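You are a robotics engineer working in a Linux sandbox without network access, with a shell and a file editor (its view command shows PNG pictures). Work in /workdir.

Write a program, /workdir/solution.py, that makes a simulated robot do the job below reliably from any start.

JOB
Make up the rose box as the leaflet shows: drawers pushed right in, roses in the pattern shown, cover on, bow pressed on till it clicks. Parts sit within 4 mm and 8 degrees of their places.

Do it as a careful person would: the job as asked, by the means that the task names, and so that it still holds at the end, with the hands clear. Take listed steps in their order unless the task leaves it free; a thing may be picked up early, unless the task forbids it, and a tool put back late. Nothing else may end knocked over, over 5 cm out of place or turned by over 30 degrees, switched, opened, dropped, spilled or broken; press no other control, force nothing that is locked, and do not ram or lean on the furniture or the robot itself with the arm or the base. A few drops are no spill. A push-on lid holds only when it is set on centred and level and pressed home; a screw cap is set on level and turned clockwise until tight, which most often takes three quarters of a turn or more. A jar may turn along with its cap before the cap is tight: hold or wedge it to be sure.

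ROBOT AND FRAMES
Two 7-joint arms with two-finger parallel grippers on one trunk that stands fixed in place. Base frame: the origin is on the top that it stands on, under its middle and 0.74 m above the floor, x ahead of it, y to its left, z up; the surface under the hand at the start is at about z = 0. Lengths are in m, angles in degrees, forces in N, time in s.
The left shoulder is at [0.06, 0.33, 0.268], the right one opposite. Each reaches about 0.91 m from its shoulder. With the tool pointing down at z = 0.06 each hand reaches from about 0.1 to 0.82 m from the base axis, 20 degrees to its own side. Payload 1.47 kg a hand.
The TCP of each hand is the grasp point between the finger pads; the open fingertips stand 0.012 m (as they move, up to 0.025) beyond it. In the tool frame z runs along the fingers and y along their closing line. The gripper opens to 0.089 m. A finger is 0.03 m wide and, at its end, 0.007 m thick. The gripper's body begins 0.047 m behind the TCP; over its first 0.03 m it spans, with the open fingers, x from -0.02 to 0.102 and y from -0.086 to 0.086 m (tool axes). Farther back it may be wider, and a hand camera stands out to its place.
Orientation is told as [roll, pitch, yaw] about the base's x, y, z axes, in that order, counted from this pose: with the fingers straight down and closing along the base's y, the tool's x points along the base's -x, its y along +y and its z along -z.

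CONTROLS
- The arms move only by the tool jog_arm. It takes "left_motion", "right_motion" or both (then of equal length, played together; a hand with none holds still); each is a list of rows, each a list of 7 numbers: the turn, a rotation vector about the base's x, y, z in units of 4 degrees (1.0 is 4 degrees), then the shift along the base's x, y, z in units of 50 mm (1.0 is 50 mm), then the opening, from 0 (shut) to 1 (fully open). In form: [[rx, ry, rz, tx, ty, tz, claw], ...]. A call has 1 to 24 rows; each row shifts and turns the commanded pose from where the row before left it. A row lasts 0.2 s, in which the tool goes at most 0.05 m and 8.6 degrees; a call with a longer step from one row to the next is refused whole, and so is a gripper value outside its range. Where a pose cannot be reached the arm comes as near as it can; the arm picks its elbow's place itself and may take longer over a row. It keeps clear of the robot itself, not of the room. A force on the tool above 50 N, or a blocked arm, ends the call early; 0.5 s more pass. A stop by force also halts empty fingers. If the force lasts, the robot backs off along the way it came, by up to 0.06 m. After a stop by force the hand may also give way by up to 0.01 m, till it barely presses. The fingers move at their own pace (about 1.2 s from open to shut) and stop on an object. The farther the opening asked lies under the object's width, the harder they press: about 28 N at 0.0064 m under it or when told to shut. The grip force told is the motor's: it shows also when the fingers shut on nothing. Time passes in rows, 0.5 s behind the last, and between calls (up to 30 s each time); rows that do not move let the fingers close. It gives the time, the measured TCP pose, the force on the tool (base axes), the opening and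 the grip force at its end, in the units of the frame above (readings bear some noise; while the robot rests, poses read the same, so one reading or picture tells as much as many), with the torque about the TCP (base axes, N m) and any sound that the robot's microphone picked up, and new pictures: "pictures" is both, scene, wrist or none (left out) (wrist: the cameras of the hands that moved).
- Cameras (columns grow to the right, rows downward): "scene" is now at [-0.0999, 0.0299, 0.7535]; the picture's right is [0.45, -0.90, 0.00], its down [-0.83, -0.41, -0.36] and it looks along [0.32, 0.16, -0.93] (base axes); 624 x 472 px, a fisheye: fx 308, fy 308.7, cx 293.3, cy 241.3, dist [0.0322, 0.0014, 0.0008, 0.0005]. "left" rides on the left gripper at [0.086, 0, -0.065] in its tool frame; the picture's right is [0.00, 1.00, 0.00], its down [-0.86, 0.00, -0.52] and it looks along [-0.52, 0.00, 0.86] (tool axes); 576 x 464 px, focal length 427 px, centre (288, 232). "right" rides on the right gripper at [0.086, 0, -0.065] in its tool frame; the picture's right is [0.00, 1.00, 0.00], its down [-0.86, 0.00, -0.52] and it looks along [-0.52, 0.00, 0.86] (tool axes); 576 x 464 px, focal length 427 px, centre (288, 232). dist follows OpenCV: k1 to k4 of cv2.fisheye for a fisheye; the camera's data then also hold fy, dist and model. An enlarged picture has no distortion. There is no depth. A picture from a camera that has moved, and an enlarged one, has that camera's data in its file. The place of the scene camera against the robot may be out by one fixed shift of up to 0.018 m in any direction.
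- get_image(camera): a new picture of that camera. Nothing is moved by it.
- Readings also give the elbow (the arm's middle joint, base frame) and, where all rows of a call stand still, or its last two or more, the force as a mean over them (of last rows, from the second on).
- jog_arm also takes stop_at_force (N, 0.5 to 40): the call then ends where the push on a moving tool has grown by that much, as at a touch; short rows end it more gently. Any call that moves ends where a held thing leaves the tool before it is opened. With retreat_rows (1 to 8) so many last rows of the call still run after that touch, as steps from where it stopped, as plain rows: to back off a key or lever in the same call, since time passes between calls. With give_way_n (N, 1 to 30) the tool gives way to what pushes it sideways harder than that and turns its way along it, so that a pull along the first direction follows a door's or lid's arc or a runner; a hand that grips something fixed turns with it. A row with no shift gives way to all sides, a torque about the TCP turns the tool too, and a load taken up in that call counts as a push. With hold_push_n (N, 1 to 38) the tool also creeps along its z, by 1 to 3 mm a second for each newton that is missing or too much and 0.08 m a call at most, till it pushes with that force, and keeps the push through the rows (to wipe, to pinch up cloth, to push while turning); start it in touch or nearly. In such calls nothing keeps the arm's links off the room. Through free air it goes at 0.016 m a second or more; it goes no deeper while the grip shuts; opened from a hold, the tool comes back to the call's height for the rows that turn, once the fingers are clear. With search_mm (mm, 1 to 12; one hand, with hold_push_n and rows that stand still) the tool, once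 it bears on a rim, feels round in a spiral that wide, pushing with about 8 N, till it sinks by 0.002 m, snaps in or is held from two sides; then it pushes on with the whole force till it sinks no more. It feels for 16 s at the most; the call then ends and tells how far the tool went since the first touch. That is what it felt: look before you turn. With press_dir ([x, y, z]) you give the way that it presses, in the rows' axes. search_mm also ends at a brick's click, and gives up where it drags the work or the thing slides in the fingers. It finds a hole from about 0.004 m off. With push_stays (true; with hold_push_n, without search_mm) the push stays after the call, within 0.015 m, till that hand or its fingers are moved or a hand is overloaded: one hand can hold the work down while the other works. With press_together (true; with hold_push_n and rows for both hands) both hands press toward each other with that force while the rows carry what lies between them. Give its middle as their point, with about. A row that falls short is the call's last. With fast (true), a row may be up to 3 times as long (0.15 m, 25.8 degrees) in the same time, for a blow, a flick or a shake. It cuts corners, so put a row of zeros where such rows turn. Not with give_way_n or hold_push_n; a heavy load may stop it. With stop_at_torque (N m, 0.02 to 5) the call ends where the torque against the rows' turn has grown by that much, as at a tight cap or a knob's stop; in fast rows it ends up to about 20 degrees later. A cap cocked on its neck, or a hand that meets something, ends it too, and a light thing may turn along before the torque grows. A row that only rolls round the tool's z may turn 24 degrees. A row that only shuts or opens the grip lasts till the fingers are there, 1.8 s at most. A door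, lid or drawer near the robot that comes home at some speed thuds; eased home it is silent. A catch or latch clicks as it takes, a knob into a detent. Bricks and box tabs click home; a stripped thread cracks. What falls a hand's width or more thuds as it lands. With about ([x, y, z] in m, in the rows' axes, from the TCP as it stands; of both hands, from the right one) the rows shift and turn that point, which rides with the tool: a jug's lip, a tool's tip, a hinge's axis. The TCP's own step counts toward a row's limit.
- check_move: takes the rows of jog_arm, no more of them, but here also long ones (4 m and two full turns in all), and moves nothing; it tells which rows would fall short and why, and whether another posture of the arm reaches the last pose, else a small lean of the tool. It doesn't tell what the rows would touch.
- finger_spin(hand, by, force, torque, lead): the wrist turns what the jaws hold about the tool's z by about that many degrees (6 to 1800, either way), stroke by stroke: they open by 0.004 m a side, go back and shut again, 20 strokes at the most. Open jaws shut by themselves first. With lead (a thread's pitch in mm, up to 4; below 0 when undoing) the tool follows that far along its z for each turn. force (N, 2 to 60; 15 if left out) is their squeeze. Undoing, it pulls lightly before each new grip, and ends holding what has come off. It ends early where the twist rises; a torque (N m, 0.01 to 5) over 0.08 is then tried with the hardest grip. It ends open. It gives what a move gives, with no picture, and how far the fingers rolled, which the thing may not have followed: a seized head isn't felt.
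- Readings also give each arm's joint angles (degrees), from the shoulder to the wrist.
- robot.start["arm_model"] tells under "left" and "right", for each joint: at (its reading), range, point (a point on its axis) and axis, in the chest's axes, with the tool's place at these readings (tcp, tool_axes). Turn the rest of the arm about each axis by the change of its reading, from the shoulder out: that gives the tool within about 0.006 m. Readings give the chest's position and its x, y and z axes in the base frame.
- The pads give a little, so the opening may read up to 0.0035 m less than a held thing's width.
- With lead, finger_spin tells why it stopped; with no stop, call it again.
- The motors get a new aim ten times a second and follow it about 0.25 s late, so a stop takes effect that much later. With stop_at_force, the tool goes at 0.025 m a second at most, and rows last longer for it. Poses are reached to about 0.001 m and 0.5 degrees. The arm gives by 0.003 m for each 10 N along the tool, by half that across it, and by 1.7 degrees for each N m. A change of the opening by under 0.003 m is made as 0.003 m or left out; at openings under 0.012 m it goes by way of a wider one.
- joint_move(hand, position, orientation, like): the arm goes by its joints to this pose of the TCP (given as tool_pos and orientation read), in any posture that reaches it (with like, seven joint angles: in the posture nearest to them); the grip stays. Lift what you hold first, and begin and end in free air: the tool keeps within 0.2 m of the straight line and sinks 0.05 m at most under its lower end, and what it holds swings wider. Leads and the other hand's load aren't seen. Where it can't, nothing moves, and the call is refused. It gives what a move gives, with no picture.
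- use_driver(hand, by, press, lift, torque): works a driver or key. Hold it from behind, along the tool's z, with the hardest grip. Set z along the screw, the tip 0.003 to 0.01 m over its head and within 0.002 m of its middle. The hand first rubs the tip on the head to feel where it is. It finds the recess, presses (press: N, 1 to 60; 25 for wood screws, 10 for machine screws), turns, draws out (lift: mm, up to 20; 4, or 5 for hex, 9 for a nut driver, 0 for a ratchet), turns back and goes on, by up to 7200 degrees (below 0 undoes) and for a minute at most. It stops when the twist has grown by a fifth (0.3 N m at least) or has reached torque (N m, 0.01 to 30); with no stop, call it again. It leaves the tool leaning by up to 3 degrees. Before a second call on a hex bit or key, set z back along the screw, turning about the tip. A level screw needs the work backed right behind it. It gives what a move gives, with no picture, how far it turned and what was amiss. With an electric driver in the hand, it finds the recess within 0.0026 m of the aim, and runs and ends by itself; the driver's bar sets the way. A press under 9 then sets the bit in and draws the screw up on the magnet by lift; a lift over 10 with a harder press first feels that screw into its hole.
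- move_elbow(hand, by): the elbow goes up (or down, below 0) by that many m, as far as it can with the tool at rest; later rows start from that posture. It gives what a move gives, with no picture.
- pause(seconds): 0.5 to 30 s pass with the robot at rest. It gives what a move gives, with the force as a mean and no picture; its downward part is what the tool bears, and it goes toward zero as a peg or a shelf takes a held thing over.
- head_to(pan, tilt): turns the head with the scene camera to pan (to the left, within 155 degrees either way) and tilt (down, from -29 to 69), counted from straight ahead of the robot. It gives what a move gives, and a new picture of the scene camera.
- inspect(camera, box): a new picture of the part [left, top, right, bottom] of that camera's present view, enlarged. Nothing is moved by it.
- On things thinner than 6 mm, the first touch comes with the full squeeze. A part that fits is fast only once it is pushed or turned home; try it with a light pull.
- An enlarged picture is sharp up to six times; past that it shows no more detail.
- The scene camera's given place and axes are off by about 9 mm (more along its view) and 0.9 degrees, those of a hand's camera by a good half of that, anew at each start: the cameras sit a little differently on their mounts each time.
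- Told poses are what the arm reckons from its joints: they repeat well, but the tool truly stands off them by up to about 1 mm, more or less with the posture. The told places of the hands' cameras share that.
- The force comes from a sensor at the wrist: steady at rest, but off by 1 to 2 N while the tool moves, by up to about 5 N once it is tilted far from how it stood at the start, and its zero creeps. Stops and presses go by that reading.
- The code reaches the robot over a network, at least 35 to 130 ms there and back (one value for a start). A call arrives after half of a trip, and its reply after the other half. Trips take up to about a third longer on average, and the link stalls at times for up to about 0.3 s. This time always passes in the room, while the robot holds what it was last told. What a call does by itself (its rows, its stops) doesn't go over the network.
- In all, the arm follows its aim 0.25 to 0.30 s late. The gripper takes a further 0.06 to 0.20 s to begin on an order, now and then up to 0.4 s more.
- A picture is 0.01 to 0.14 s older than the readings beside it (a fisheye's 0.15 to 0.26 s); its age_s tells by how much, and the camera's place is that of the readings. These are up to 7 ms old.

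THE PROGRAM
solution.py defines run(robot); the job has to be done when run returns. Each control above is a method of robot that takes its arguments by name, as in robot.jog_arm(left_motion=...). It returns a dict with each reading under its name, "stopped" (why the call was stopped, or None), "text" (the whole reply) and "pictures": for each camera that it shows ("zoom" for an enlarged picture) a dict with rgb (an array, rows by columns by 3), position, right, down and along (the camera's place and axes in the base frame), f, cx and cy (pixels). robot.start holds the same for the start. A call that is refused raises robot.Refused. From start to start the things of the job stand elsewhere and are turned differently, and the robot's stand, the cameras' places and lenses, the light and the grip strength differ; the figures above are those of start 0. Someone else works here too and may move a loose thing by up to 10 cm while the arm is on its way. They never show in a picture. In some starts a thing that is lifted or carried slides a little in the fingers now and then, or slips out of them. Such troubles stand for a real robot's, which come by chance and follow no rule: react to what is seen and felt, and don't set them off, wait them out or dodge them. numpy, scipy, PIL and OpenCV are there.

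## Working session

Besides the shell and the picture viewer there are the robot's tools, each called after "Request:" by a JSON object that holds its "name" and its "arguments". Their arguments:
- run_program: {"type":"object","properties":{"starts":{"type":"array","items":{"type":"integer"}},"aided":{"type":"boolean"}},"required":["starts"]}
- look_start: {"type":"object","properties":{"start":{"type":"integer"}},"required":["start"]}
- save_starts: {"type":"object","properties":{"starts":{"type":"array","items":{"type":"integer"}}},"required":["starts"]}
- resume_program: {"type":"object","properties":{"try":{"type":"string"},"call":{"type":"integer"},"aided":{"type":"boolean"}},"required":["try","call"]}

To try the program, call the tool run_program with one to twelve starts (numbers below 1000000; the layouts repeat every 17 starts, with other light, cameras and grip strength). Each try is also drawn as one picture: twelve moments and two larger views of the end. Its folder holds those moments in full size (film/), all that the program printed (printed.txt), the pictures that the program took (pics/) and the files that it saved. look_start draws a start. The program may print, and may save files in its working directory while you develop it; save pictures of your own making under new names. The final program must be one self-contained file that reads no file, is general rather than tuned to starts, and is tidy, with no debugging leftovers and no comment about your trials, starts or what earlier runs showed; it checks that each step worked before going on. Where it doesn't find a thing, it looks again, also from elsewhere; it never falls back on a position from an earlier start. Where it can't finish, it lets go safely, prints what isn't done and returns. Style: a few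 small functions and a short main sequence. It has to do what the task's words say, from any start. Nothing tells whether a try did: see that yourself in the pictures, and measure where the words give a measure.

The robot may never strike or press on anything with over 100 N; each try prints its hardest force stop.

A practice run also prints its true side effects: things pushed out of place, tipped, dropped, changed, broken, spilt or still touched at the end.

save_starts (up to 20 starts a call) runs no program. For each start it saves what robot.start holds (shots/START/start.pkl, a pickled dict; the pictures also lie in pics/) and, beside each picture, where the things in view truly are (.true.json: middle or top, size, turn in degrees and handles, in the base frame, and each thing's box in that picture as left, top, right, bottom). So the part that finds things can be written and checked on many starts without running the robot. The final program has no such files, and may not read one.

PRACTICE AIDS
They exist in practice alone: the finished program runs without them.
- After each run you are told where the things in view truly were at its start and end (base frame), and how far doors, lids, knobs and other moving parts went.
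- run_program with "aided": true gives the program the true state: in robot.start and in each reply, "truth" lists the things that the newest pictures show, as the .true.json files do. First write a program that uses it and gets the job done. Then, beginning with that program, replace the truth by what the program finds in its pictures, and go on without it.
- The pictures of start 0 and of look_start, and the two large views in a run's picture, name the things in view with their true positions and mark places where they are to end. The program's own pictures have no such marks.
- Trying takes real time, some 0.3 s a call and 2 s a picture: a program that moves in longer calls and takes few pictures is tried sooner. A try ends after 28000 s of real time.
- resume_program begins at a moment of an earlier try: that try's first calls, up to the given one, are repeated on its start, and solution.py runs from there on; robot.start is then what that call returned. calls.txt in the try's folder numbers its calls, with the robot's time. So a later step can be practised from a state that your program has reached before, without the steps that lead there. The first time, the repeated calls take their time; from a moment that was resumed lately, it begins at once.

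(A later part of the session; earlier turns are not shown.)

Request:
{"name": "run_program", "arguments": {"starts": [311,312,313,314,315,316,317,318,319,320,321,322]}}

```text
start 311: the program ran to its end; ended at 715 s after 461 calls; force stops 0; side effects: none; picture: runs/063_start311/film.png
truly, at the start (base frame, m): rose box middle [0.28, 0.318, 0.037], turned -92.0 degrees; soap drawer middle [0.416, 0.139, 0.015], turned 176.0 degrees; soap drawer middle [0.557, 0.074, 0.015], turned -163.0 degrees; soap rose middle [0.497, 0.609, 0.031], turned 95.0 degrees; soap rose middle [0.408, 0.562, 0.038], turned -89.0 degrees; soap rose middle [0.409, 0.504, 0.038], turned -89.0 degrees; soap rose middle [0.283, 0.692, 0.031], turned -22.0 degrees; soap rose middle [0.35, 0.561, 0.038], turned -89.0 degrees; soap rose middle [0.35, 0.475, 0.038], turned -73.0 degrees; soap rose middle [0.291, 0.618, 0.038], turned -89.0 degrees; soap rose middle [0.292, 0.56, 0.038], turned -89.0 degrees; soap rose middle [0.293, 0.502, 0.038], turned -89.0 degrees; soap rose middle [0.077, 0.597, 0.031], turned 57.0 degrees; soap rose middle [0.234, 0.559, 0.038], turned -89.0 degrees; soap rose middle [0.15, 0.477, 0.031], turned 2.0 degrees; clear cover middle [0.25, 0.086, 0.037], turned 1.0 degrees
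truly, at the end (base frame, m): rose box middle [0.285, 0.318, 0.037], turned -93.0 degrees; soap drawer middle [0.25, 0.37, 0.019], turned -93.0 degrees; soap drawer middle [0.245, 0.271, 0.019], turned -93.0 degrees; soap rose middle [0.331, 0.241, 0.078], turned 64.0 degrees; soap rose middle [0.234, 0.295, 0.078], turned -138.0 degrees; soap rose middle [0.231, 0.246, 0.078], turned 179.0 degrees; soap rose middle [0.283, 0.293, 0.078], turned -48.0 degrees; soap rose middle [0.281, 0.243, 0.078], turned -85.0 degrees; soap rose middle [0.333, 0.291, 0.078], turned -88.0 degrees; soap rose middle [0.236, 0.346, 0.078], turned -138.0 degrees; soap rose middle [0.336, 0.341, 0.078], turned -108.0 degrees; soap rose middle [0.239, 0.396, 0.078], turned -87.0 degrees; soap rose middle [0.339, 0.39, 0.078], turned 52.0 degrees; soap rose middle [0.289, 0.393, 0.078], turned -107.0 degrees; soap rose middle [0.286, 0.343, 0.078], turned -21.0 degrees; clear cover middle [0.286, 0.317, 0.103], turned 87.0 degrees
The rose box is made up.

start 312: the program ran to its end; ended at 1074 s after 605 calls; force stops 0; side effects: none; picture: runs/063_start312/film.png
truly, at the start (base frame, m): rose box middle [0.256, -0.053, 0.037], turned -93.0 degrees; soap drawer middle [0.43, -0.129, 0.015], turned -170.0 degrees; soap drawer middle [0.606, -0.296, 0.015], turned 141.0 degrees; soap rose middle [0.529, 0.236, 0.034], turned 149.0 degrees; soap rose middle [0.436, 0.163, 0.038], turned -87.0 degrees; soap rose middle [0.439, 0.105, 0.038], turned -87.0 degrees; soap rose middle [0.482, 0.311, 0.031], turned -17.0 degrees; soap rose middle [0.378, 0.16, 0.038], turned -87.0 degrees; soap rose middle [0.381, 0.102, 0.038], turned -87.0 degrees; soap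 rose middle [0.32, 0.158, 0.038], turned -87.0 degrees; soap rose middle [0.117, 0.226, 0.031], turned 178.0 degrees; soap rose middle [0.265, 0.097, 0.038], turned -87.0 degrees; clear cover middle [0.291, -0.309, 0.037], turned -1.0 degrees; dotted bow middle [0.422, 0.01, 0.015], turned -96.0 degrees; leaflet middle [0.644, 0.043, 0.133], turned -91.0 degrees; rose carrier middle [0.349, 0.159, 0.017], turned -87.0 degrees
truly, at the end (base frame, m): rose box middle [0.261, -0.056, 0.037], turned -96.0 degrees; soap drawer middle [0.229, -0.002, 0.019], turned -96.0 degrees; soap drawer middle [0.219, -0.101, 0.019], turned -96.0 degrees; soap rose middle [0.214, -0.026, 0.078], turned 129.0 degrees; soap rose middle [0.209, -0.075, 0.078], turned -78.0 degrees; soap rose middle [0.204, -0.125, 0.078], turned -109.0 degrees; soap rose middle [0.303, -0.136, 0.078], turned -27.0 degrees; soap rose middle [0.253, -0.13, 0.078], turned -110.0 degrees; soap rose middle [0.219, 0.023, 0.078], turned -109.0 degrees; soap rose middle [0.258, -0.081, 0.078], turned -180.0 degrees; soap rose middle [0.269, 0.019, 0.078], turned -33.0 degrees; soap rose middle [0.264, -0.032, 0.078], turned -32.0 degrees; soap rose middle [0.319, 0.014, 0.078], turned 173.0 degrees; soap rose middle [0.314, -0.037, 0.078], turned -91.0 degrees; soap rose middle [0.309, -0.086, 0.078], turned -108.0 degrees; clear cover middle [0.26, -0.056, 0.103], turned 84.0 degrees
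Looking again: the left hand has lost hold of the red rose.
Looking again: a red rose is not where it was.
The rose box is made up.

start 313: the program ran to its end; ended at 602 s after 396 calls; force stops 1, the hardest at 50 N; side effects: none; picture: runs/063_start313/film.png
truly, at the start (base frame, m): rose box middle [0.296, 0.344, 0.037], turned 11.0 degrees; soap drawer middle [0.486, 0.244, 0.015], turned 170.0 degrees; soap drawer middle [0.426, 0.084, 0.015], turned -174.0 degrees; soap rose middle [0.422, 0.611, 0.038], turned -90.0 degrees; soap rose middle [0.422, 0.553, 0.038], turned -90.0 degrees; soap rose middle [0.422, 0.495, 0.038], turned -90.0 degrees; soap rose middle [0.417, 0.69, 0.031], turned 8.0 degrees; soap rose middle [0.364, 0.553, 0.038], turned -90.0 degrees; soap rose middle [0.364, 0.495, 0.038], turned -90.0 degrees; soap rose middle [0.306, 0.611, 0.038], turned -90.0 degrees; soap rose middle [0.306, 0.553, 0.038], turned -90.0 degrees; clear cover middle [0.225, 0.108, 0.037], turned -9.0 degrees; dotted bow middle [0.475, 0.384, 0.015], turned -105.0 degrees; header card middle [0.468, -0.115, 0.069], turned -90.0 degrees; rose carrier middle [0.335, 0.553, 0.017], turned -90.0 degrees; rose tester bottle middle [0.361, -0.046, 0.037], turned -90.0 degrees
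truly, at the end (base frame, m): rose box middle [0.298, 0.352, 0.037], turned 10.0 degrees; soap drawer middle [0.354, 0.325, 0.019], turned 10.0 degrees; soap drawer middle [0.255, 0.306, 0.019], turned 11.0 degrees; soap rose middle [0.282, 0.298, 0.078], turned -154.0 degrees; soap rose middle [0.331, 0.307, 0.078], turned -79.0 degrees; soap rose middle [0.233, 0.289, 0.078], turned -109.0 degrees; soap rose middle [0.216, 0.387, 0.078], turned -27.0 degrees; soap rose middle [0.224, 0.338, 0.078], turned -45.0 degrees; soap rose middle [0.381, 0.316, 0.078], turned -125.0 degrees; soap rose middle [0.323, 0.356, 0.078], turned -65.0 degrees; soap rose middle [0.372, 0.365, 0.078], turned -95.0 degrees; soap rose middle [0.274, 0.347, 0.078], turned -136.0 degrees; soap rose middle [0.363, 0.414, 0.078], turned 67.0 degrees; soap rose middle [0.265, 0.396, 0.078], turned -65.0 degrees; soap rose middle [0.314, 0.405, 0.078], turned 25.0 degrees; clear cover middle [0.299, 0.353, 0.103], turned 10.0 degrees
The rose box is made up.

start 314: the program ran to its end; ended at 791 s after 465 calls; force stops 0; side effects: none; picture: runs/063_start314/film.png
truly, at the start (base frame, m): rose box middle [0.278, 0.307, 0.037], turned 7.0 degrees; soap drawer middle [0.419, 0.111, 0.015], turned 175.0 degrees; soap drawer middle [0.498, 0.081, 0.015], turned -180.0 degrees; soap rose middle [0.493, 0.61, 0.031], turned 123.0 degrees; soap rose middle [0.422, 0.553, 0.038], turned -90.0 degrees; soap rose middle [0.422, 0.318, 0.016], turned 118.0 degrees; soap rose middle [0.364, 0.611, 0.038], turned -90.0 degrees; soap rose middle [0.364, 0.553, 0.038], turned -90.0 degrees; soap rose middle [0.364, 0.495, 0.038], turned -90.0 degrees; soap rose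 middle [0.306, 0.553, 0.038], turned -90.0 degrees; clear cover middle [0.242, 0.102, 0.037], turned -5.0 degrees; dotted bow middle [0.467, 0.305, 0.015], turned 161.0 degrees; rose tester bottle middle [0.361, -0.046, 0.037], turned -90.0 degrees; header card middle [0.468, -0.115, 0.069], turned -90.0 degrees; lilac tester bottle middle [0.315, -0.046, 0.037], turned -90.0 degrees; lagoon tester bottle middle [0.361, -0.094, 0.037], turned -90.0 degrees
truly, at the end (base frame, m): rose box middle [0.28, 0.321, 0.037], turned 6.0 degrees; soap drawer middle [0.333, 0.289, 0.019], turned 6.0 degrees; soap drawer middle [0.235, 0.279, 0.019], turned 6.0 degrees; soap rose middle [0.201, 0.363, 0.078], turned 62.0 degrees; soap rose middle [0.31, 0.273, 0.078], turned -85.0 degrees; soap rose middle [0.3, 0.373, 0.078], turned 93.0 degrees; soap rose middle [0.26, 0.269, 0.078], turned -84.0 degrees; soap rose middle [0.206, 0.313, 0.078], turned -174.0 degrees; soap rose middle [0.211, 0.263, 0.078], turned 126.0 degrees; soap rose middle [0.305, 0.323, 0.078], turned -168.0 degrees; soap rose middle [0.25, 0.368, 0.078], turned -145.0 degrees; soap rose middle [0.36, 0.278, 0.078], turned -84.0 degrees; soap rose middle [0.35, 0.378, 0.078], turned 20.0 degrees; soap rose middle [0.355, 0.328, 0.078], turned -129.0 degrees; soap rose middle [0.255, 0.318, 0.078], turned -130.0 degrees; clear cover middle [0.281, 0.32, 0.103], turned 6.0 degrees
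Looking again: a drawer is not where it was.
The rose box is made up.

start 315: the program ran to its end; ended at 715 s after 419 calls; force stops 0; side effects: none; picture: runs/063_start315/film.png
truly, at the start (base frame, m): rose box middle [0.286, -0.088, 0.037], turned 84.0 degrees; soap drawer middle [0.458, -0.119, 0.015], turned -171.0 degrees; soap drawer middle [0.551, -0.321, 0.015], turned 100.0 degrees; soap rose middle [0.486, 0.287, 0.031], turned 158.0 degrees; soap rose middle [0.517, 0.165, 0.031], turned -137.0 degrees; soap rose middle [0.422, 0.095, 0.038], turned -90.0 degrees; soap rose middle [0.378, 0.279, 0.031], turned 10.0 degrees; soap rose middle [0.364, 0.153, 0.038], turned -90.0 degrees; soap rose middle [0.364, 0.095, 0.038], turned -90.0 degrees; soap rose middle [0.283, 0.334, 0.031], turned -121.0 degrees; soap rose middle [0.306, 0.153, 0.038], turned -90.0 degrees; soap rose middle [0.306, 0.095, 0.038], turned -90.0 degrees; soap rose middle [0.116, 0.207, 0.031], turned 33.0 degrees; soap rose middle [0.248, 0.153, 0.038], turned -90.0 degrees; soap rose middle [0.248, 0.095, 0.038], turned -90.0 degrees; clear cover middle [0.335, -0.303, 0.037], turned 0.0 degrees
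truly, at the end (base frame, m): rose box middle [0.278, -0.091, 0.037], turned 84.0 degrees; soap rose middle [0.325, -0.121, 0.078], turned -163.0 degrees; soap rose middle [0.329, -0.071, 0.078], turned -81.0 degrees; soap rose middle [0.335, -0.022, 0.078], turned -111.0 degrees; soap rose middle [0.221, -0.16, 0.078], turned 2.0 degrees; soap rose middle [0.285, -0.016, 0.078], turned -96.0 degrees; soap rose middle [0.32, -0.171, 0.078], turned -66.0 degrees; soap rose middle [0.28, -0.066, 0.078], turned -131.0 degrees; soap rose middle [0.27, -0.165, 0.078], turned -96.0 degrees; soap rose middle [0.276, -0.116, 0.078], turned -51.0 degrees; soap rose middle [0.236, -0.011, 0.078], turned 26.0 degrees; soap rose middle [0.226, -0.111, 0.078], turned -111.0 degrees; soap rose middle [0.231, -0.061, 0.078], turned -111.0 degrees; clear cover middle [0.277, -0.09, 0.103], turned 84.0 degrees; dotted bow middle [0.277, -0.09, 0.135], turned -59.0 degrees; tester bar middle [0.3, -0.715, 0.017], turned -90.0 degrees
The rose box is made up.

start 316: the program ran to its end; ended at 761 s after 455 calls; force stops 0; side effects: none; picture: runs/063_start316/film.png
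truly, at the start (base frame, m): rose box middle [0.21, -0.045, 0.037], turned 176.0 degrees; soap drawer middle [0.459, -0.124, 0.015], turned 50.0 degrees; soap drawer middle [0.462, -0.268, 0.015], turned 154.0 degrees; soap rose middle [0.457, 0.283, 0.031], turned 130.0 degrees; soap rose middle [0.422, 0.153, 0.038], turned -90.0 degrees; soap rose middle [0.422, 0.095, 0.038], turned -90.0 degrees; soap rose middle [0.322, 0.314, 0.031], turned -167.0 degrees; soap rose middle [0.364, 0.153, 0.038], turned -90.0 degrees; soap rose middle [0.364, 0.095, 0.038], turned -90.0 degrees; soap rose middle [0.306, 0.211, 0.038], turned -90.0 degrees; soap rose middle [0.306, 0.153, 0.038], turned -90.0 degrees; soap rose middle [0.306, 0.095, 0.038], turned -90.0 degrees; soap rose middle [0.275, 0.404, 0.016], turned -163.0 degrees; soap rose middle [0.248, 0.153, 0.038], turned -90.0 degrees; soap rose middle [0.103, 0.132, 0.031], turned -32.0 degrees; clear cover middle [0.27, -0.255, 0.037], turned -177.0 degrees
truly, at the end (base frame, m): rose box middle [0.214, -0.038, 0.037], turned 174.0 degrees; soap rose middle [0.189, -0.036, 0.078], turned 125.0 degrees; soap rose middle [0.195, 0.014, 0.078], turned -110.0 degrees; soap rose middle [0.144, 0.02, 0.078], turned 159.0 degrees; soap rose middle [0.283, -0.095, 0.078], turned -174.0 degrees; soap rose middle [0.14, -0.03, 0.078], turned -96.0 degrees; soap rose middle [0.294, 0.003, 0.078], turned -65.0 degrees; soap rose middle [0.245, 0.009, 0.078], turned -66.0 degrees; soap rose middle [0.288, -0.046, 0.078], turned -96.0 degrees; soap rose middle [0.239, -0.041, 0.078], turned -95.0 degrees; soap rose middle [0.134, -0.08, 0.078], turned 115.0 degrees; soap rose middle [0.234, -0.091, 0.078], turned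 -111.0 degrees; soap rose middle [0.183, -0.086, 0.078], turned -82.0 degrees; clear cover middle [0.215, -0.037, 0.103], turned 174.0 degrees; dotted bow middle [0.215, -0.037, 0.135], turned -81.0 degrees; header card middle [0.468, -0.515, 0.069], turned -90.0 degrees
The rose box is made up.

start 317: the program ran to its end; ended at 884 s after 544 calls; force stops 0; side effects: none; picture: runs/063_start317/film.png
truly, at the start (base frame, m): rose box middle [0.289, -0.066, 0.037], turned -91.0 degrees; soap drawer middle [0.486, -0.163, 0.015], turned 171.0 degrees; soap drawer middle [0.526, -0.309, 0.015], turned 149.0 degrees; soap rose middle [0.457, 0.2, 0.038], turned -97.0 degrees; soap rose middle [0.451, 0.143, 0.038], turned -97.0 degrees; soap rose middle [0.444, 0.085, 0.038], turned -97.0 degrees; soap rose middle [0.4, 0.207, 0.038], turned -97.0 degrees; soap rose middle [0.393, 0.15, 0.038], turned -97.0 degrees; soap rose middle [0.386, 0.092, 0.038], turned -97.0 degrees; soap rose middle [0.387, 0.309, 0.031], turned 30.0 degrees; soap rose middle [0.335, 0.156, 0.038], turned -97.0 degrees; soap rose middle [0.329, 0.099, 0.038], turned -97.0 degrees; soap rose middle [0.153, 0.235, 0.031], turned -71.0 degrees; soap rose middle [0.093, 0.139, 0.031], turned -94.0 degrees; soap rose middle [0.119, 0.052, 0.031], turned 27.0 degrees; clear cover middle [0.316, -0.302, 0.037], turned 8.0 degrees
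truly, at the end (base frame, m): rose box middle [0.293, -0.067, 0.037], turned -90.0 degrees; soap drawer middle [0.256, -0.018, 0.019], turned -90.0 degrees; soap drawer middle [0.256, -0.117, 0.019], turned -90.0 degrees; soap rose middle [0.243, -0.041, 0.078], turned -87.0 degrees; soap rose middle [0.293, -0.142, 0.078], turned -111.0 degrees; soap rose middle [0.243, -0.141, 0.078], turned -104.0 degrees; soap rose middle [0.294, -0.092, 0.078], turned -69.0 degrees; soap rose middle [0.294, 0.008, 0.078], turned -49.0 degrees; soap rose middle [0.244, 0.009, 0.078], turned -110.0 degrees; soap rose middle [0.343, -0.142, 0.078], turned -1.0 degrees; soap rose middle [0.343, -0.042, 0.078], turned -112.0 degrees; soap rose middle [0.293, -0.042, 0.078], turned -79.0 degrees; soap rose middle [0.344, 0.008, 0.078], turned -71.0 degrees; soap rose middle [0.243, -0.092, 0.078], turned 75.0 degrees; soap rose middle [0.343, -0.092, 0.078], turned 26.0 degrees; clear cover middle [0.294, -0.066, 0.103], turned 90.0 degrees
Looking again: the right hand has lost hold of the drawer.
Looking again: the fingers missed a white rose.
Looking again: a white rose is not where it was.
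The rose box is made up.

start 318: the program ran to its end; ended at 588 s after 385 calls; force stops 0; side effects: none; picture: runs/063_start318/film.png
truly, at the start (base frame, m): rose box middle [0.309, -0.08, 0.037], turned -91.0 degrees; soap drawer middle [0.483, -0.133, 0.015], turned 172.0 degrees; soap drawer middle [0.56, -0.308, 0.015], turned 91.0 degrees; soap rose middle [0.422, 0.211, 0.038], turned -90.0 degrees; soap rose middle [0.422, 0.153, 0.038], turned -90.0 degrees; soap rose middle [0.422, 0.095, 0.038], turned -90.0 degrees; soap rose middle [0.364, 0.211, 0.038], turned -90.0 degrees; soap rose middle [0.364, 0.153, 0.038], turned -90.0 degrees; soap rose middle [0.364, 0.095, 0.038], turned -90.0 degrees; soap rose middle [0.306, 0.211, 0.038], turned -90.0 degrees; soap rose middle [0.306, 0.153, 0.038], turned -90.0 degrees; soap rose middle [0.306, 0.095, 0.038], turned -90.0 degrees; soap rose middle [0.345, 0.341, 0.031], turned 8.0 degrees; soap rose middle [0.077, 0.095, 0.031], turned -18.0 degrees; soap rose middle [0.174, -0.013, 0.031], turned 30.0 degrees; clear cover middle [0.303, -0.305, 0.037], turned 169.0 degrees
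truly, at the end (base frame, m): rose box middle [0.318, -0.078, 0.037], turned -90.0 degrees; soap drawer middle [0.28, -0.028, 0.019], turned -90.0 degrees; soap drawer middle [0.281, -0.127, 0.019], turned -90.0 degrees; soap rose middle [0.268, -0.053, 0.078], turned -60.0 degrees; soap rose middle [0.267, -0.103, 0.078], turned -89.0 degrees; soap rose middle [0.268, -0.152, 0.078], turned -105.0 degrees; soap rose middle [0.318, -0.102, 0.078], turned -60.0 degrees; soap rose middle [0.318, -0.153, 0.078], turned -104.0 degrees; soap rose middle [0.268, -0.003, 0.078], turned -135.0 degrees; soap rose middle [0.367, -0.152, 0.078], turned -90.0 degrees; soap rose middle [0.317, -0.003, 0.078], turned -60.0 degrees; soap rose middle [0.318, -0.053, 0.078], turned -11.0 degrees; soap rose middle [0.367, -0.003, 0.078], turned 7.0 degrees; soap rose middle [0.367, -0.053, 0.078], turned 28.0 degrees; soap rose middle [0.368, -0.103, 0.078], turned 124.0 degrees; clear cover middle [0.317, -0.078, 0.103], turned 90.0 degrees
The rose box is made up.

start 319: the program ran to its end; ended at 799 s after 459 calls; force stops 0; side effects: none; picture: runs/063_start319/film.png
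truly, at the start (base frame, m): rose box middle [0.292, -0.07, 0.037], turned 84.0 degrees; soap drawer middle [0.462, -0.143, 0.015], turned -65.0 degrees; soap drawer middle [0.537, -0.325, 0.015], turned 35.0 degrees; soap rose middle [0.454, 0.233, 0.038], turned -82.0 degrees; soap rose middle [0.462, 0.176, 0.038], turned -82.0 degrees; soap rose middle [0.47, 0.118, 0.038], turned -82.0 degrees; soap rose middle [0.49, 0.311, 0.031], turned 92.0 degrees; soap rose middle [0.405, 0.168, 0.038], turned -82.0 degrees; soap rose middle [0.413, 0.11, 0.038], turned -82.0 degrees; soap rose middle [0.268, 0.31, 0.031], turned 153.0 degrees; soap rose middle [0.347, 0.16, 0.038], turned -82.0 degrees; soap rose middle [0.355, 0.102, 0.038], turned -82.0 degrees; soap rose middle [0.073, 0.118, 0.031], turned -159.0 degrees; soap rose middle [0.29, 0.151, 0.038], turned -82.0 degrees; soap rose middle [0.216, 0.1, 0.031], turned -88.0 degrees; clear cover middle [0.327, -0.311, 0.037], turned -6.0 degrees
truly, at the end (base frame, m): rose box middle [0.285, -0.073, 0.037], turned 84.0 degrees; soap rose middle [0.332, -0.104, 0.078], turned -44.0 degrees; soap rose middle [0.337, -0.054, 0.078], turned -87.0 degrees; soap rose middle [0.326, -0.153, 0.078], turned -118.0 degrees; soap rose middle [0.288, -0.048, 0.078], turned 161.0 degrees; soap rose middle [0.293, 0.001, 0.078], turned -90.0 degrees; soap rose middle [0.282, -0.098, 0.078], turned -43.0 degrees; soap rose middle [0.227, -0.142, 0.078], turned 147.0 degrees; soap rose middle [0.277, -0.148, 0.078], turned -89.0 degrees; soap rose middle [0.238, -0.043, 0.078], turned -24.0 degrees; soap rose middle [0.244, 0.006, 0.078], turned -159.0 degrees; soap rose middle [0.232, -0.092, 0.078], turned -70.0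 degrees; soap rose middle [0.342, -0.004, 0.078], turned -52.0 degrees; clear cover middle [0.285, -0.074, 0.103], turned 84.0 degrees; dotted bow middle [0.285, -0.074, 0.135], turned -32.0 degrees; tester bar middle [0.3, -0.715, 0.017], turned -90.0 degrees
Looking again: a purple rose is not where it was.
The rose box is made up.

start 320: the program ran to its end; ended at 683 s after 424 calls; force stops 0; side effects: none; picture: runs/063_start320/film.png
truly, at the start (base frame, m): rose box middle [0.248, -0.077, 0.037], turned -98.0 degrees; soap drawer middle [0.414, -0.141, 0.015], turned 11.0 degrees; soap drawer middle [0.516, -0.28, 0.015], turned -176.0 degrees; soap rose middle [0.495, 0.214, 0.038], turned -90.0 degrees; soap rose middle [0.495, 0.156, 0.038], turned -90.0 degrees; soap rose middle [0.495, 0.098, 0.038], turned -90.0 degrees; soap rose middle [0.392, 0.296, 0.031], turned 30.0 degrees; soap rose middle [0.437, 0.156, 0.038], turned -90.0 degrees; soap rose middle [0.437, 0.098, 0.038], turned -90.0 degrees; soap rose middle [0.313, 0.33, 0.031], turned -42.0 degrees; soap rose middle [0.379, 0.156, 0.038], turned -90.0 degrees; soap rose middle [0.379, 0.098, 0.038], turned -90.0 degrees; soap rose middle [0.072, 0.231, 0.031], turned 94.0 degrees; soap rose middle [0.321, 0.156, 0.038], turned -90.0 degrees; soap rose middle [0.189, 0.145, 0.031], turned 116.0 degrees; clear cover middle [0.323, -0.317, 0.037], turned 1.0 degrees
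truly, at the end (base frame, m): rose box middle [0.255, -0.079, 0.037], turned -95.0 degrees; soap drawer middle [0.222, -0.025, 0.019], turned -95.0 degrees; soap drawer middle [0.213, -0.126, 0.019], turned -95.0 degrees; soap rose middle [0.208, -0.049, 0.078], turned -110.0 degrees; soap rose middle [0.203, -0.099, 0.078], turned -66.0 degrees; soap rose middle [0.197, -0.149, 0.078], turned -126.0 degrees; soap rose middle [0.297, -0.158, 0.078], turned 69.0 degrees; soap rose middle [0.247, -0.154, 0.078], turned -122.0 degrees; soap rose middle [0.212, 0.0, 0.078], turned -96.0 degrees; soap rose middle [0.253, -0.104, 0.078], turned 15.0 degrees; soap rose middle [0.261, -0.004, 0.078], turned -81.0 degrees; soap rose middle [0.257, -0.054, 0.078], turned -60.0 degrees; soap rose middle [0.311, -0.009, 0.078], turned 147.0 degrees; soap rose middle [0.306, -0.058, 0.078], turned -96.0 degrees; soap rose middle [0.302, -0.108, 0.078], turned 110.0 degrees; clear cover middle [0.255, -0.079, 0.103], turned 85.0 degrees
The rose box is made up.

start 321: the program ran to its end; ended at 846 s after 511 calls; force stops 0; side effects: none; picture: runs/063_start321/film.png
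truly, at the start (base frame, m): rose box middle [0.326, 0.238, 0.037], turned -88.0 degrees; soap drawer middle [0.484, 0.134, 0.015], turned -8.0 degrees; soap drawer middle [0.459, -0.021, 0.015], turned -165.0 degrees; soap rose middle [0.52, 0.575, 0.031], turned -14.0 degrees; soap rose middle [0.452, 0.448, 0.038], turned -91.0 degrees; soap rose middle [0.451, 0.39, 0.038], turned -91.0 degrees; soap rose middle [0.395, 0.507, 0.038], turned -91.0 degrees; soap rose middle [0.394, 0.449, 0.038], turned -91.0 degrees; soap rose middle [0.393, 0.391, 0.038], turned -91.0 degrees; soap rose middle [0.375, 0.581, 0.031], turned 94.0 degrees; soap rose middle [0.337, 0.45, 0.038], turned -91.0 degrees; soap rose middle [0.336, 0.392, 0.038], turned -91.0 degrees; soap rose middle [0.279, 0.451, 0.038], turned -91.0 degrees; clear cover middle [0.216, 0.008, 0.037], turned -8.0 degrees; dotted bow middle [0.482, 0.301, 0.015], turned -85.0 degrees; rose carrier middle [0.366, 0.45, 0.017], turned -91.0 degrees
truly, at the end (base frame, m): rose box middle [0.334, 0.247, 0.037], turned -84.0 degrees; soap drawer middle [0.291, 0.293, 0.019], turned -83.0 degrees; soap drawer middle [0.302, 0.193, 0.019], turned -84.0 degrees; soap rose middle [0.392, 0.177, 0.078], turned -8.0 degrees; soap rose middle [0.287, 0.217, 0.078], turned -99.0 degrees; soap rose middle [0.277, 0.316, 0.078], turned -99.0 degrees; soap rose middle [0.282, 0.266, 0.078], turned 147.0 degrees; soap rose middle [0.326, 0.321, 0.078], turned -84.0 degrees; soap rose middle [0.292, 0.167, 0.078], turned -145.0 degrees; soap rose middle [0.377, 0.326, 0.078], turned 100.0 degrees; soap rose middle [0.382, 0.277, 0.078], turned -85.0 degrees; soap rose middle [0.332, 0.272, 0.078], turned -85.0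 degrees; soap rose middle [0.337, 0.222, 0.078], turned -84.0 degrees; soap rose middle [0.342, 0.172, 0.078], turned -39.0 degrees; soap rose middle [0.386, 0.227, 0.078], turned 40.0 degrees; clear cover middle [0.334, 0.246, 0.103], turned -84.0 degrees
Looking again: the left hand has lost hold of the drawer.
The rose box is made up.

start 322: the program ran to its end; ended at 658 s after 406 calls; force stops 0; side effects: none; picture: runs/063_start322/film.png
truly, at the start (base frame, m): rose box middle [0.328, -0.081, 0.037], turned -88.0 degrees; soap drawer middle [0.478, -0.109, 0.015], turned -176.0 degrees; soap drawer middle [0.517, -0.306, 0.015], turned 160.0 degrees; soap rose middle [0.515, 0.19, 0.031], turned 135.0 degrees; soap rose middle [0.428, 0.151, 0.038], turned -89.0 degrees; soap rose middle [0.429, 0.093, 0.038], turned -89.0 degrees; soap rose middle [0.526, 0.293, 0.031], turned -172.0 degrees; soap rose middle [0.37, 0.149, 0.038], turned -89.0 degrees; soap rose middle [0.371, 0.091, 0.038], turned -89.0 degrees; soap rose middle [0.395, 0.314, 0.031], turned 29.0 degrees; soap rose middle [0.312, 0.148, 0.038], turned -89.0 degrees; soap rose middle [0.313, 0.09, 0.038], turned -89.0 degrees; soap rose middle [0.135, 0.189, 0.031], turned 131.0 degrees; soap rose middle [0.254, 0.147, 0.038], turned -89.0 degrees; soap rose middle [0.214, 0.069, 0.031], turned -4.0 degrees; clear cover middle [0.311, -0.314, 0.037], turned 0.0 degrees
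truly, at the end (base frame, m): rose box middle [0.335, -0.078, 0.037], turned -88.0 degrees; soap drawer middle [0.3, -0.129, 0.019], turned -88.0 degrees; soap drawer middle [0.296, -0.029, 0.019], turned -88.0 degrees; soap rose middle [0.285, -0.055, 0.078], turned 137.0 degrees; soap rose middle [0.287, -0.105, 0.078], turned -101.0 degrees; soap rose middle [0.289, -0.155, 0.078], turned -72.0 degrees; soap rose middle [0.336, -0.103, 0.078], turned -134.0 degrees; soap rose middle [0.332, -0.004, 0.078], turned -87.0 degrees; soap rose middle [0.282, -0.006, 0.078], turned -86.0 degrees; soap rose middle [0.389, -0.151, 0.078], turned 31.0 degrees; soap rose middle [0.384, -0.051, 0.078], turned -117.0 degrees; soap rose middle [0.335, -0.053, 0.078], turned -98.0 degrees; soap rose middle [0.382, -0.001, 0.078], turned 134.0 degrees; soap rose middle [0.339, -0.152, 0.078], turned -131.0 degrees; soap rose middle [0.386, -0.101, 0.078], turned -2.0 degrees; clear cover middle [0.336, -0.078, 0.103], turned -88.0 degrees
The rose box is made up.
```

```bash
cd /workdir/dev && python3 endchk.py 063 311:0.285,0.318,-93 312:0.261,-0.056,-96 313:0.298,0.352,10 314:0.28,0.321,6 315:0.278,-0.091,84 316:0.214,-0.038,174 317:0.293,-0.067,-90 318:0.318,-0.078,-90 319:0.285,-0.073,84 320:0.255,-0.079,-95 321:0.334,0.247,-84 322:0.335,-0.078,-88; awk 'NF>4' ../runs/063_start313/calls.txt | head; cat ../runs/063_start313/printed.txt; tail -32 ../runs/063_start313/calls.txt | tr '\n' ';'; echo; tail -32 ../runs/063_start314/calls.txt | tr '\n' ';'; ls ../runs/063_start313/film; cat ../src/60_room.py
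```

```text
The rose box is made up.
365 555.0 s jog_arm;366 556.1 s jog_arm;367 557.3 s jog_arm;368 558.6 s jog_arm;369 560.0 s jog_arm;370 561.2 s jog_arm;371 562.2 s jog_arm;372 564.0 s jog_arm;373 566.6 s joint_move;374 568.2 s jog_arm;375 568.2 s get_image;376 569.2 s jog_arm;377 569.3 s get_image;378 570.9 s jog_arm;379 573.3 s jog_arm;380 574.6 s jog_arm;381 576.0 s jog_arm;382 577.0 s jog_arm;383 578.4 s joint_move;384 580.2 s joint_move;385 580.3 s get_image;386 581.7 s jog_arm;387 583.2 s jog_arm;388 584.4 s jog_arm;389 586.5 s jog_arm;390 592.0 s jog_arm;391 593.2 s jog_arm;392 594.4 s jog_arm;393 595.8 s jog_arm;394 597.4 s jog_arm;395 601.0 s joint_move;396 601.9 s joint_move;
434 743.0 s jog_arm;435 744.2 s jog_arm;436 745.5 s jog_arm;437 746.9 s jog_arm;438 748.2 s jog_arm;439 749.4 s jog_arm;440 751.2 s jog_arm;441 755.1 s joint_move;442 758.2 s joint_move;443 760.0 s joint_move;444 761.8 s jog_arm;445 761.8 s get_image;446 763.5 s jog_arm;447 764.5 s jog_arm;448 764.5 s get_image;449 766.7 s jog_arm;450 768.1 s jog_arm;451 769.5 s jog_arm;452 770.5 s jog_arm;453 772.5 s joint_move;454 772.6 s get_image;455 774.0 s jog_arm;456 775.5 s jog_arm;457 776.5 s jog_arm;458 780.0 s jog_arm;459 781.4 s jog_arm;460 782.6 s jog_arm;461 784.0 s jog_arm;462 785.6 s jog_arm;463 787.0 s jog_arm;464 789.7 s joint_move;465 790.6 s joint_move;00_0s.png
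01_22s.png
02_54s.png
03_87s.png
04_112s.png
05_142s.png
06_191s.png
07_237s.png
08_296s.png
09_374s.png
10_487s.png
11_602s.png


# ---------------------------------------------------------------- room for the drawers

def lanes(box):
    """The room that the drawers need in front of the empty slots."""
    return [Thing("lane", box.place([SEATS[seat][1][0], -BOX_HALF[1] - 0.064, 0]), box.axes)
            for seat in box.open_seats(STAGES["drawers"])]


def drag_moves(arms, box, shift):
    """Moves that set open fingers on the foam, clear of the roses, and slide the box along the table."""
    top = box.place([0, 0, FOAM_Z + finger_reach(FULL_GAP)])
    roses = [solid for part in box.contents() if part.is_rose for solid in part.solids()]
    return [Move(arm, [(place, axes) for place in (top + 0.09 * UP, top, top + shift)])
            for arm, axes in product(arms, tool_axes(box.yaw + np.arange(0, 360, 30)))
            if clearance(placed(hand_balls(FULL_GAP), top, axes), roses).min() > 0.005]


def drag_box(table, arms, goal):
    """Slides the box to a place."""
    for _ in range(3):
        box = look_at_box(table, arms)
        shift = goal - box.pos
        move = norm(shift) > 0.008 and begin(drag_moves(arms, box, shift), [box])
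        if not move:
            return
        arm, (top, axes) = move.arm, move.poses[1]
        arm.set_gap(FULL_GAP)
        arm.go(top + 0.02 * UP, axes)
        check_box(arm, arm.view())
        if not arm.feel(top - 0.008 * UP) or arm.pos[2] > top[2] + 0.008:
            raise Trouble("the fingers miss the top of the box")
        arm.jog(rows=4, hold_push_n=10)
        arm.jog(arm.pos + shift * (1 + 0.004 / norm(shift)), step=0.006, hold_push_n=10)
        for thing in [box] + table.riders():
            table.update(thing, thing.moved(shift))
        arm.go(at_height(arm.pos, top[2] + 0.09))


def clearings(table):
    """Shifts of the box, each with a cost and with the loose things that are then in the way; the cheapest first."""
    box, shifts = table.box, lattice((0.18, 0.18), 0.015)
    front = placed(np.vstack([lane.balls() for lane in lanes(box)]), shifts, np.eye(3))
    body = placed(box.balls()[::2], shifts[:, None] * np.linspace(0.25, 1, 4)[:, None], np.eye(3))
    body, moved = body.reshape(len(shifts), -1, 4), norm(shifts) > 0.001
    costs = 12 * norm(shifts) + moved * (1 + 100 * (0.02 - clearance(body, STAND).min(1)).clip(0))
    loose = [thing for thing in table.things if thing.kind in NAMES and table.floor(thing.pos) != RACK_Z]
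    for balls, counts in ((front, True), (body, moved)):
        costs += np.where(counts & (table.free_room(balls, loose + [box]) < 0.002), np.inf, 0)
    blocks = np.zeros((len(shifts), len(loose)), bool)
    for i, thing in enumerate(loose):
        fingers = [Block(thing.place(GRIPS["drawer"].point), (0.05, 0.01, 0.03), thing.axes)] * (thing.kind == "drawer")
        near = clearance(box.balls(), thing.solids() + fingers).min()
        blocks[:, i] = moved & (clearance(body, thing.solids() + fingers).min(1) < min(0.015, near))
        blocks[:, i] |= (thing.kind != "drawer") & (clearance(front, thing.solids()).min(1) < 0.012)
        costs += blocks[:, i] * {"cover": 3.0, "drawer": 1.5, "bow": 1.5}.get(thing.kind, 2.0)
    for i in np.argsort(costs)[:np.isfinite(costs).sum()]:
        yield costs[i], shifts[i], [thing for thing, blocking in zip(loose, blocks[i]) if blocking]


def best_seat_move(arms, seat, ignore=()):
    """The best move to a seat, however its part lies in the hand."""
    moves = [replace(move, cost=cost) for (cost, held), arm in product(holds(Thing(SEATS[seat][0], MIDDLE)), arms)
             for move in seat_moves(arm, held, seat)]
    return best_move(moves, ignore)


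def drawer_cost(arm, shift, blockers):
    """What it costs an arm to fit the drawers once the box is shifted and some things are out of the way."""
    table, box = arm.table, arm.table.box
    drawers, moves = table.all("drawer"), []
    if norm(shift) > 0.001:
        moves.append(best_move(drag_moves([arm], box, shift), blockers + [box]))
    with table.supposing(box.moved(shift)):
        for seat in box.open_seats(STAGES["drawers"]):
            moves.append(all(moves) and best_seat_move([arm], seat, blockers + drawers))
    far = sum(norm((drawer.pos - SHOULDER[arm.side])[:2]) > 0.72 for drawer in drawers)
    return sum(move.cost - 1 for move in moves) + 4 * far if all(moves) else np.inf


def choose_room(bench):
    """The cheapest shift of the box for the drawers to go in, the things in the way, and the arm for the work."""
    best, tried = None, []
    bench.table.reserved = []
    for cost, shift, blockers in clearings(bench.table):
        if len(tried) > 30 or (best and best[0] < cost + 1):
            break
        if all(norm(shift - other) > 0.025 for other in tried):
            tried.append(shift)
            for arm in bench.free_arms:
                total = cost + drawer_cost(arm, shift, blockers)
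                best = (total, shift, blockers, arm) if total < (best[0] if best else np.inf) else best
    if not best:
        raise Trouble("there is no room for the drawers to go in")
    _say('room', round(best[0], 1), best[1].round(3), _fmt(best[2]), best[3].side, len(tried))
    return best[1:]


def clear_away(bench, thing, helper):
    """Sets a thing aside, or has the helping arm hold it up; tells if there was a way to."""
    lifting = not helper.held and good_plan(plans([helper], thing, [thing], put_moves))
    if not (lifting and thing.is_rose) and set_aside(bench, thing, onward=False):
        return True
    if lifting:
        take(lifting)
    return bool(lifting)


def make_room(bench):
    """Takes things out of the way and shifts the box, so that the drawers can go in."""
    table = bench.table
    (shift, blockers, worker), box = choose_room(bench), table.box
    table.box_place = box.pos if table.box_place is None else table.box_place
    table.reserved = [box.moved(share * shift) for share in (0, 0.5, 1)] + lanes(box.moved(shift))
    for _ in range(len(blockers) + 2):
        blockers = [thing for thing in table.all(*NAMES) if any(norm(thing.pos - old.pos) < 0.015 for old in blockers)]
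        blockers.sort(key=lambda thing: thing.kind not in ("drawer", "bow"))
        if blockers and not any(clear_away(bench, thing, worker.other) for thing in blockers):
            work_free(bench, blockers[0])
    if norm(shift) > 0.001:
        drag_box(table, [worker], box.pos + shift)


def work_free(bench, thing):
    """Slides the box away from a thing that can't be taken, or pushes the thing; all has to be looked at anew then."""
    table, box, arms = bench.table, bench.table.box, bench.free_arms
    table.reserved = []
    beside = lanes(box) and clearance(thing.balls(), box.solids()).min() < 0.05
    for shift in sorted(lattice((0.06, 0.06), 0.02), key=norm)[1:] if beside else ():
        with table.supposing(box.moved(shift)) as shifted:
            helps = table.free_room(shifted.balls(), [shifted]) > 0.002 and can_take(arms, thing, [thing])
        if helps:
            drag_box(table, arms, shifted.pos + 0.005 * unit(shift))
            break
    else:
        nudge(table, arms, thing)
    raise Trouble(f"a {NAMES[thing.kind]} had to be worked free")


def holes_in_reach(bench, box):
    """Whether roses can be brought to the empty corner holes of a box, even with all the others in."""
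    riders = bench.table.riders()
    for seat in box.open_seats((0, 3, 8, 11)):
        with bench.table.supposing(replace(box, filled=set(range(len(HOLES))) - {seat})):
            move = best_seat_move(bench.arms, seat, riders)
        if not move or move.cost > 7:
            return False
    return True


def restore_room(bench):
    """Slides the box back to where it stood, or as near to there as it can go with its holes in reach."""
    table, box = bench.table, bench.table.box
    back = (box.pos if table.box_place is None else table.box_place) - box.pos
    table.reserved, table.box_place = [], None
    if norm(back) < 0.025 and holes_in_reach(bench, box):
        return
    shifts = sorted(back + lattice((0.2, 0.2), 0.0125), key=lambda shift: norm(shift - back))
    shifts = islice((shift for shift in shifts if table.can_slide(box, shift)), 30)
    shift = next((shift for shift in shifts if holes_in_reach(bench, box.moved(shift))), np.zeros(3))
    _say('restore', back.round(3), shift.round(3))
    if norm(shift) > 0.01:
        table.reserved = [box.moved(share * shift) for share in (0.5, 1)]
        if not best_move(drag_moves(bench.free_arms, box, shift), [box]):
            empty_hands(bench)
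        drag_box(table, bench.free_arms, box.pos + shift)
        table.reserved = []
```

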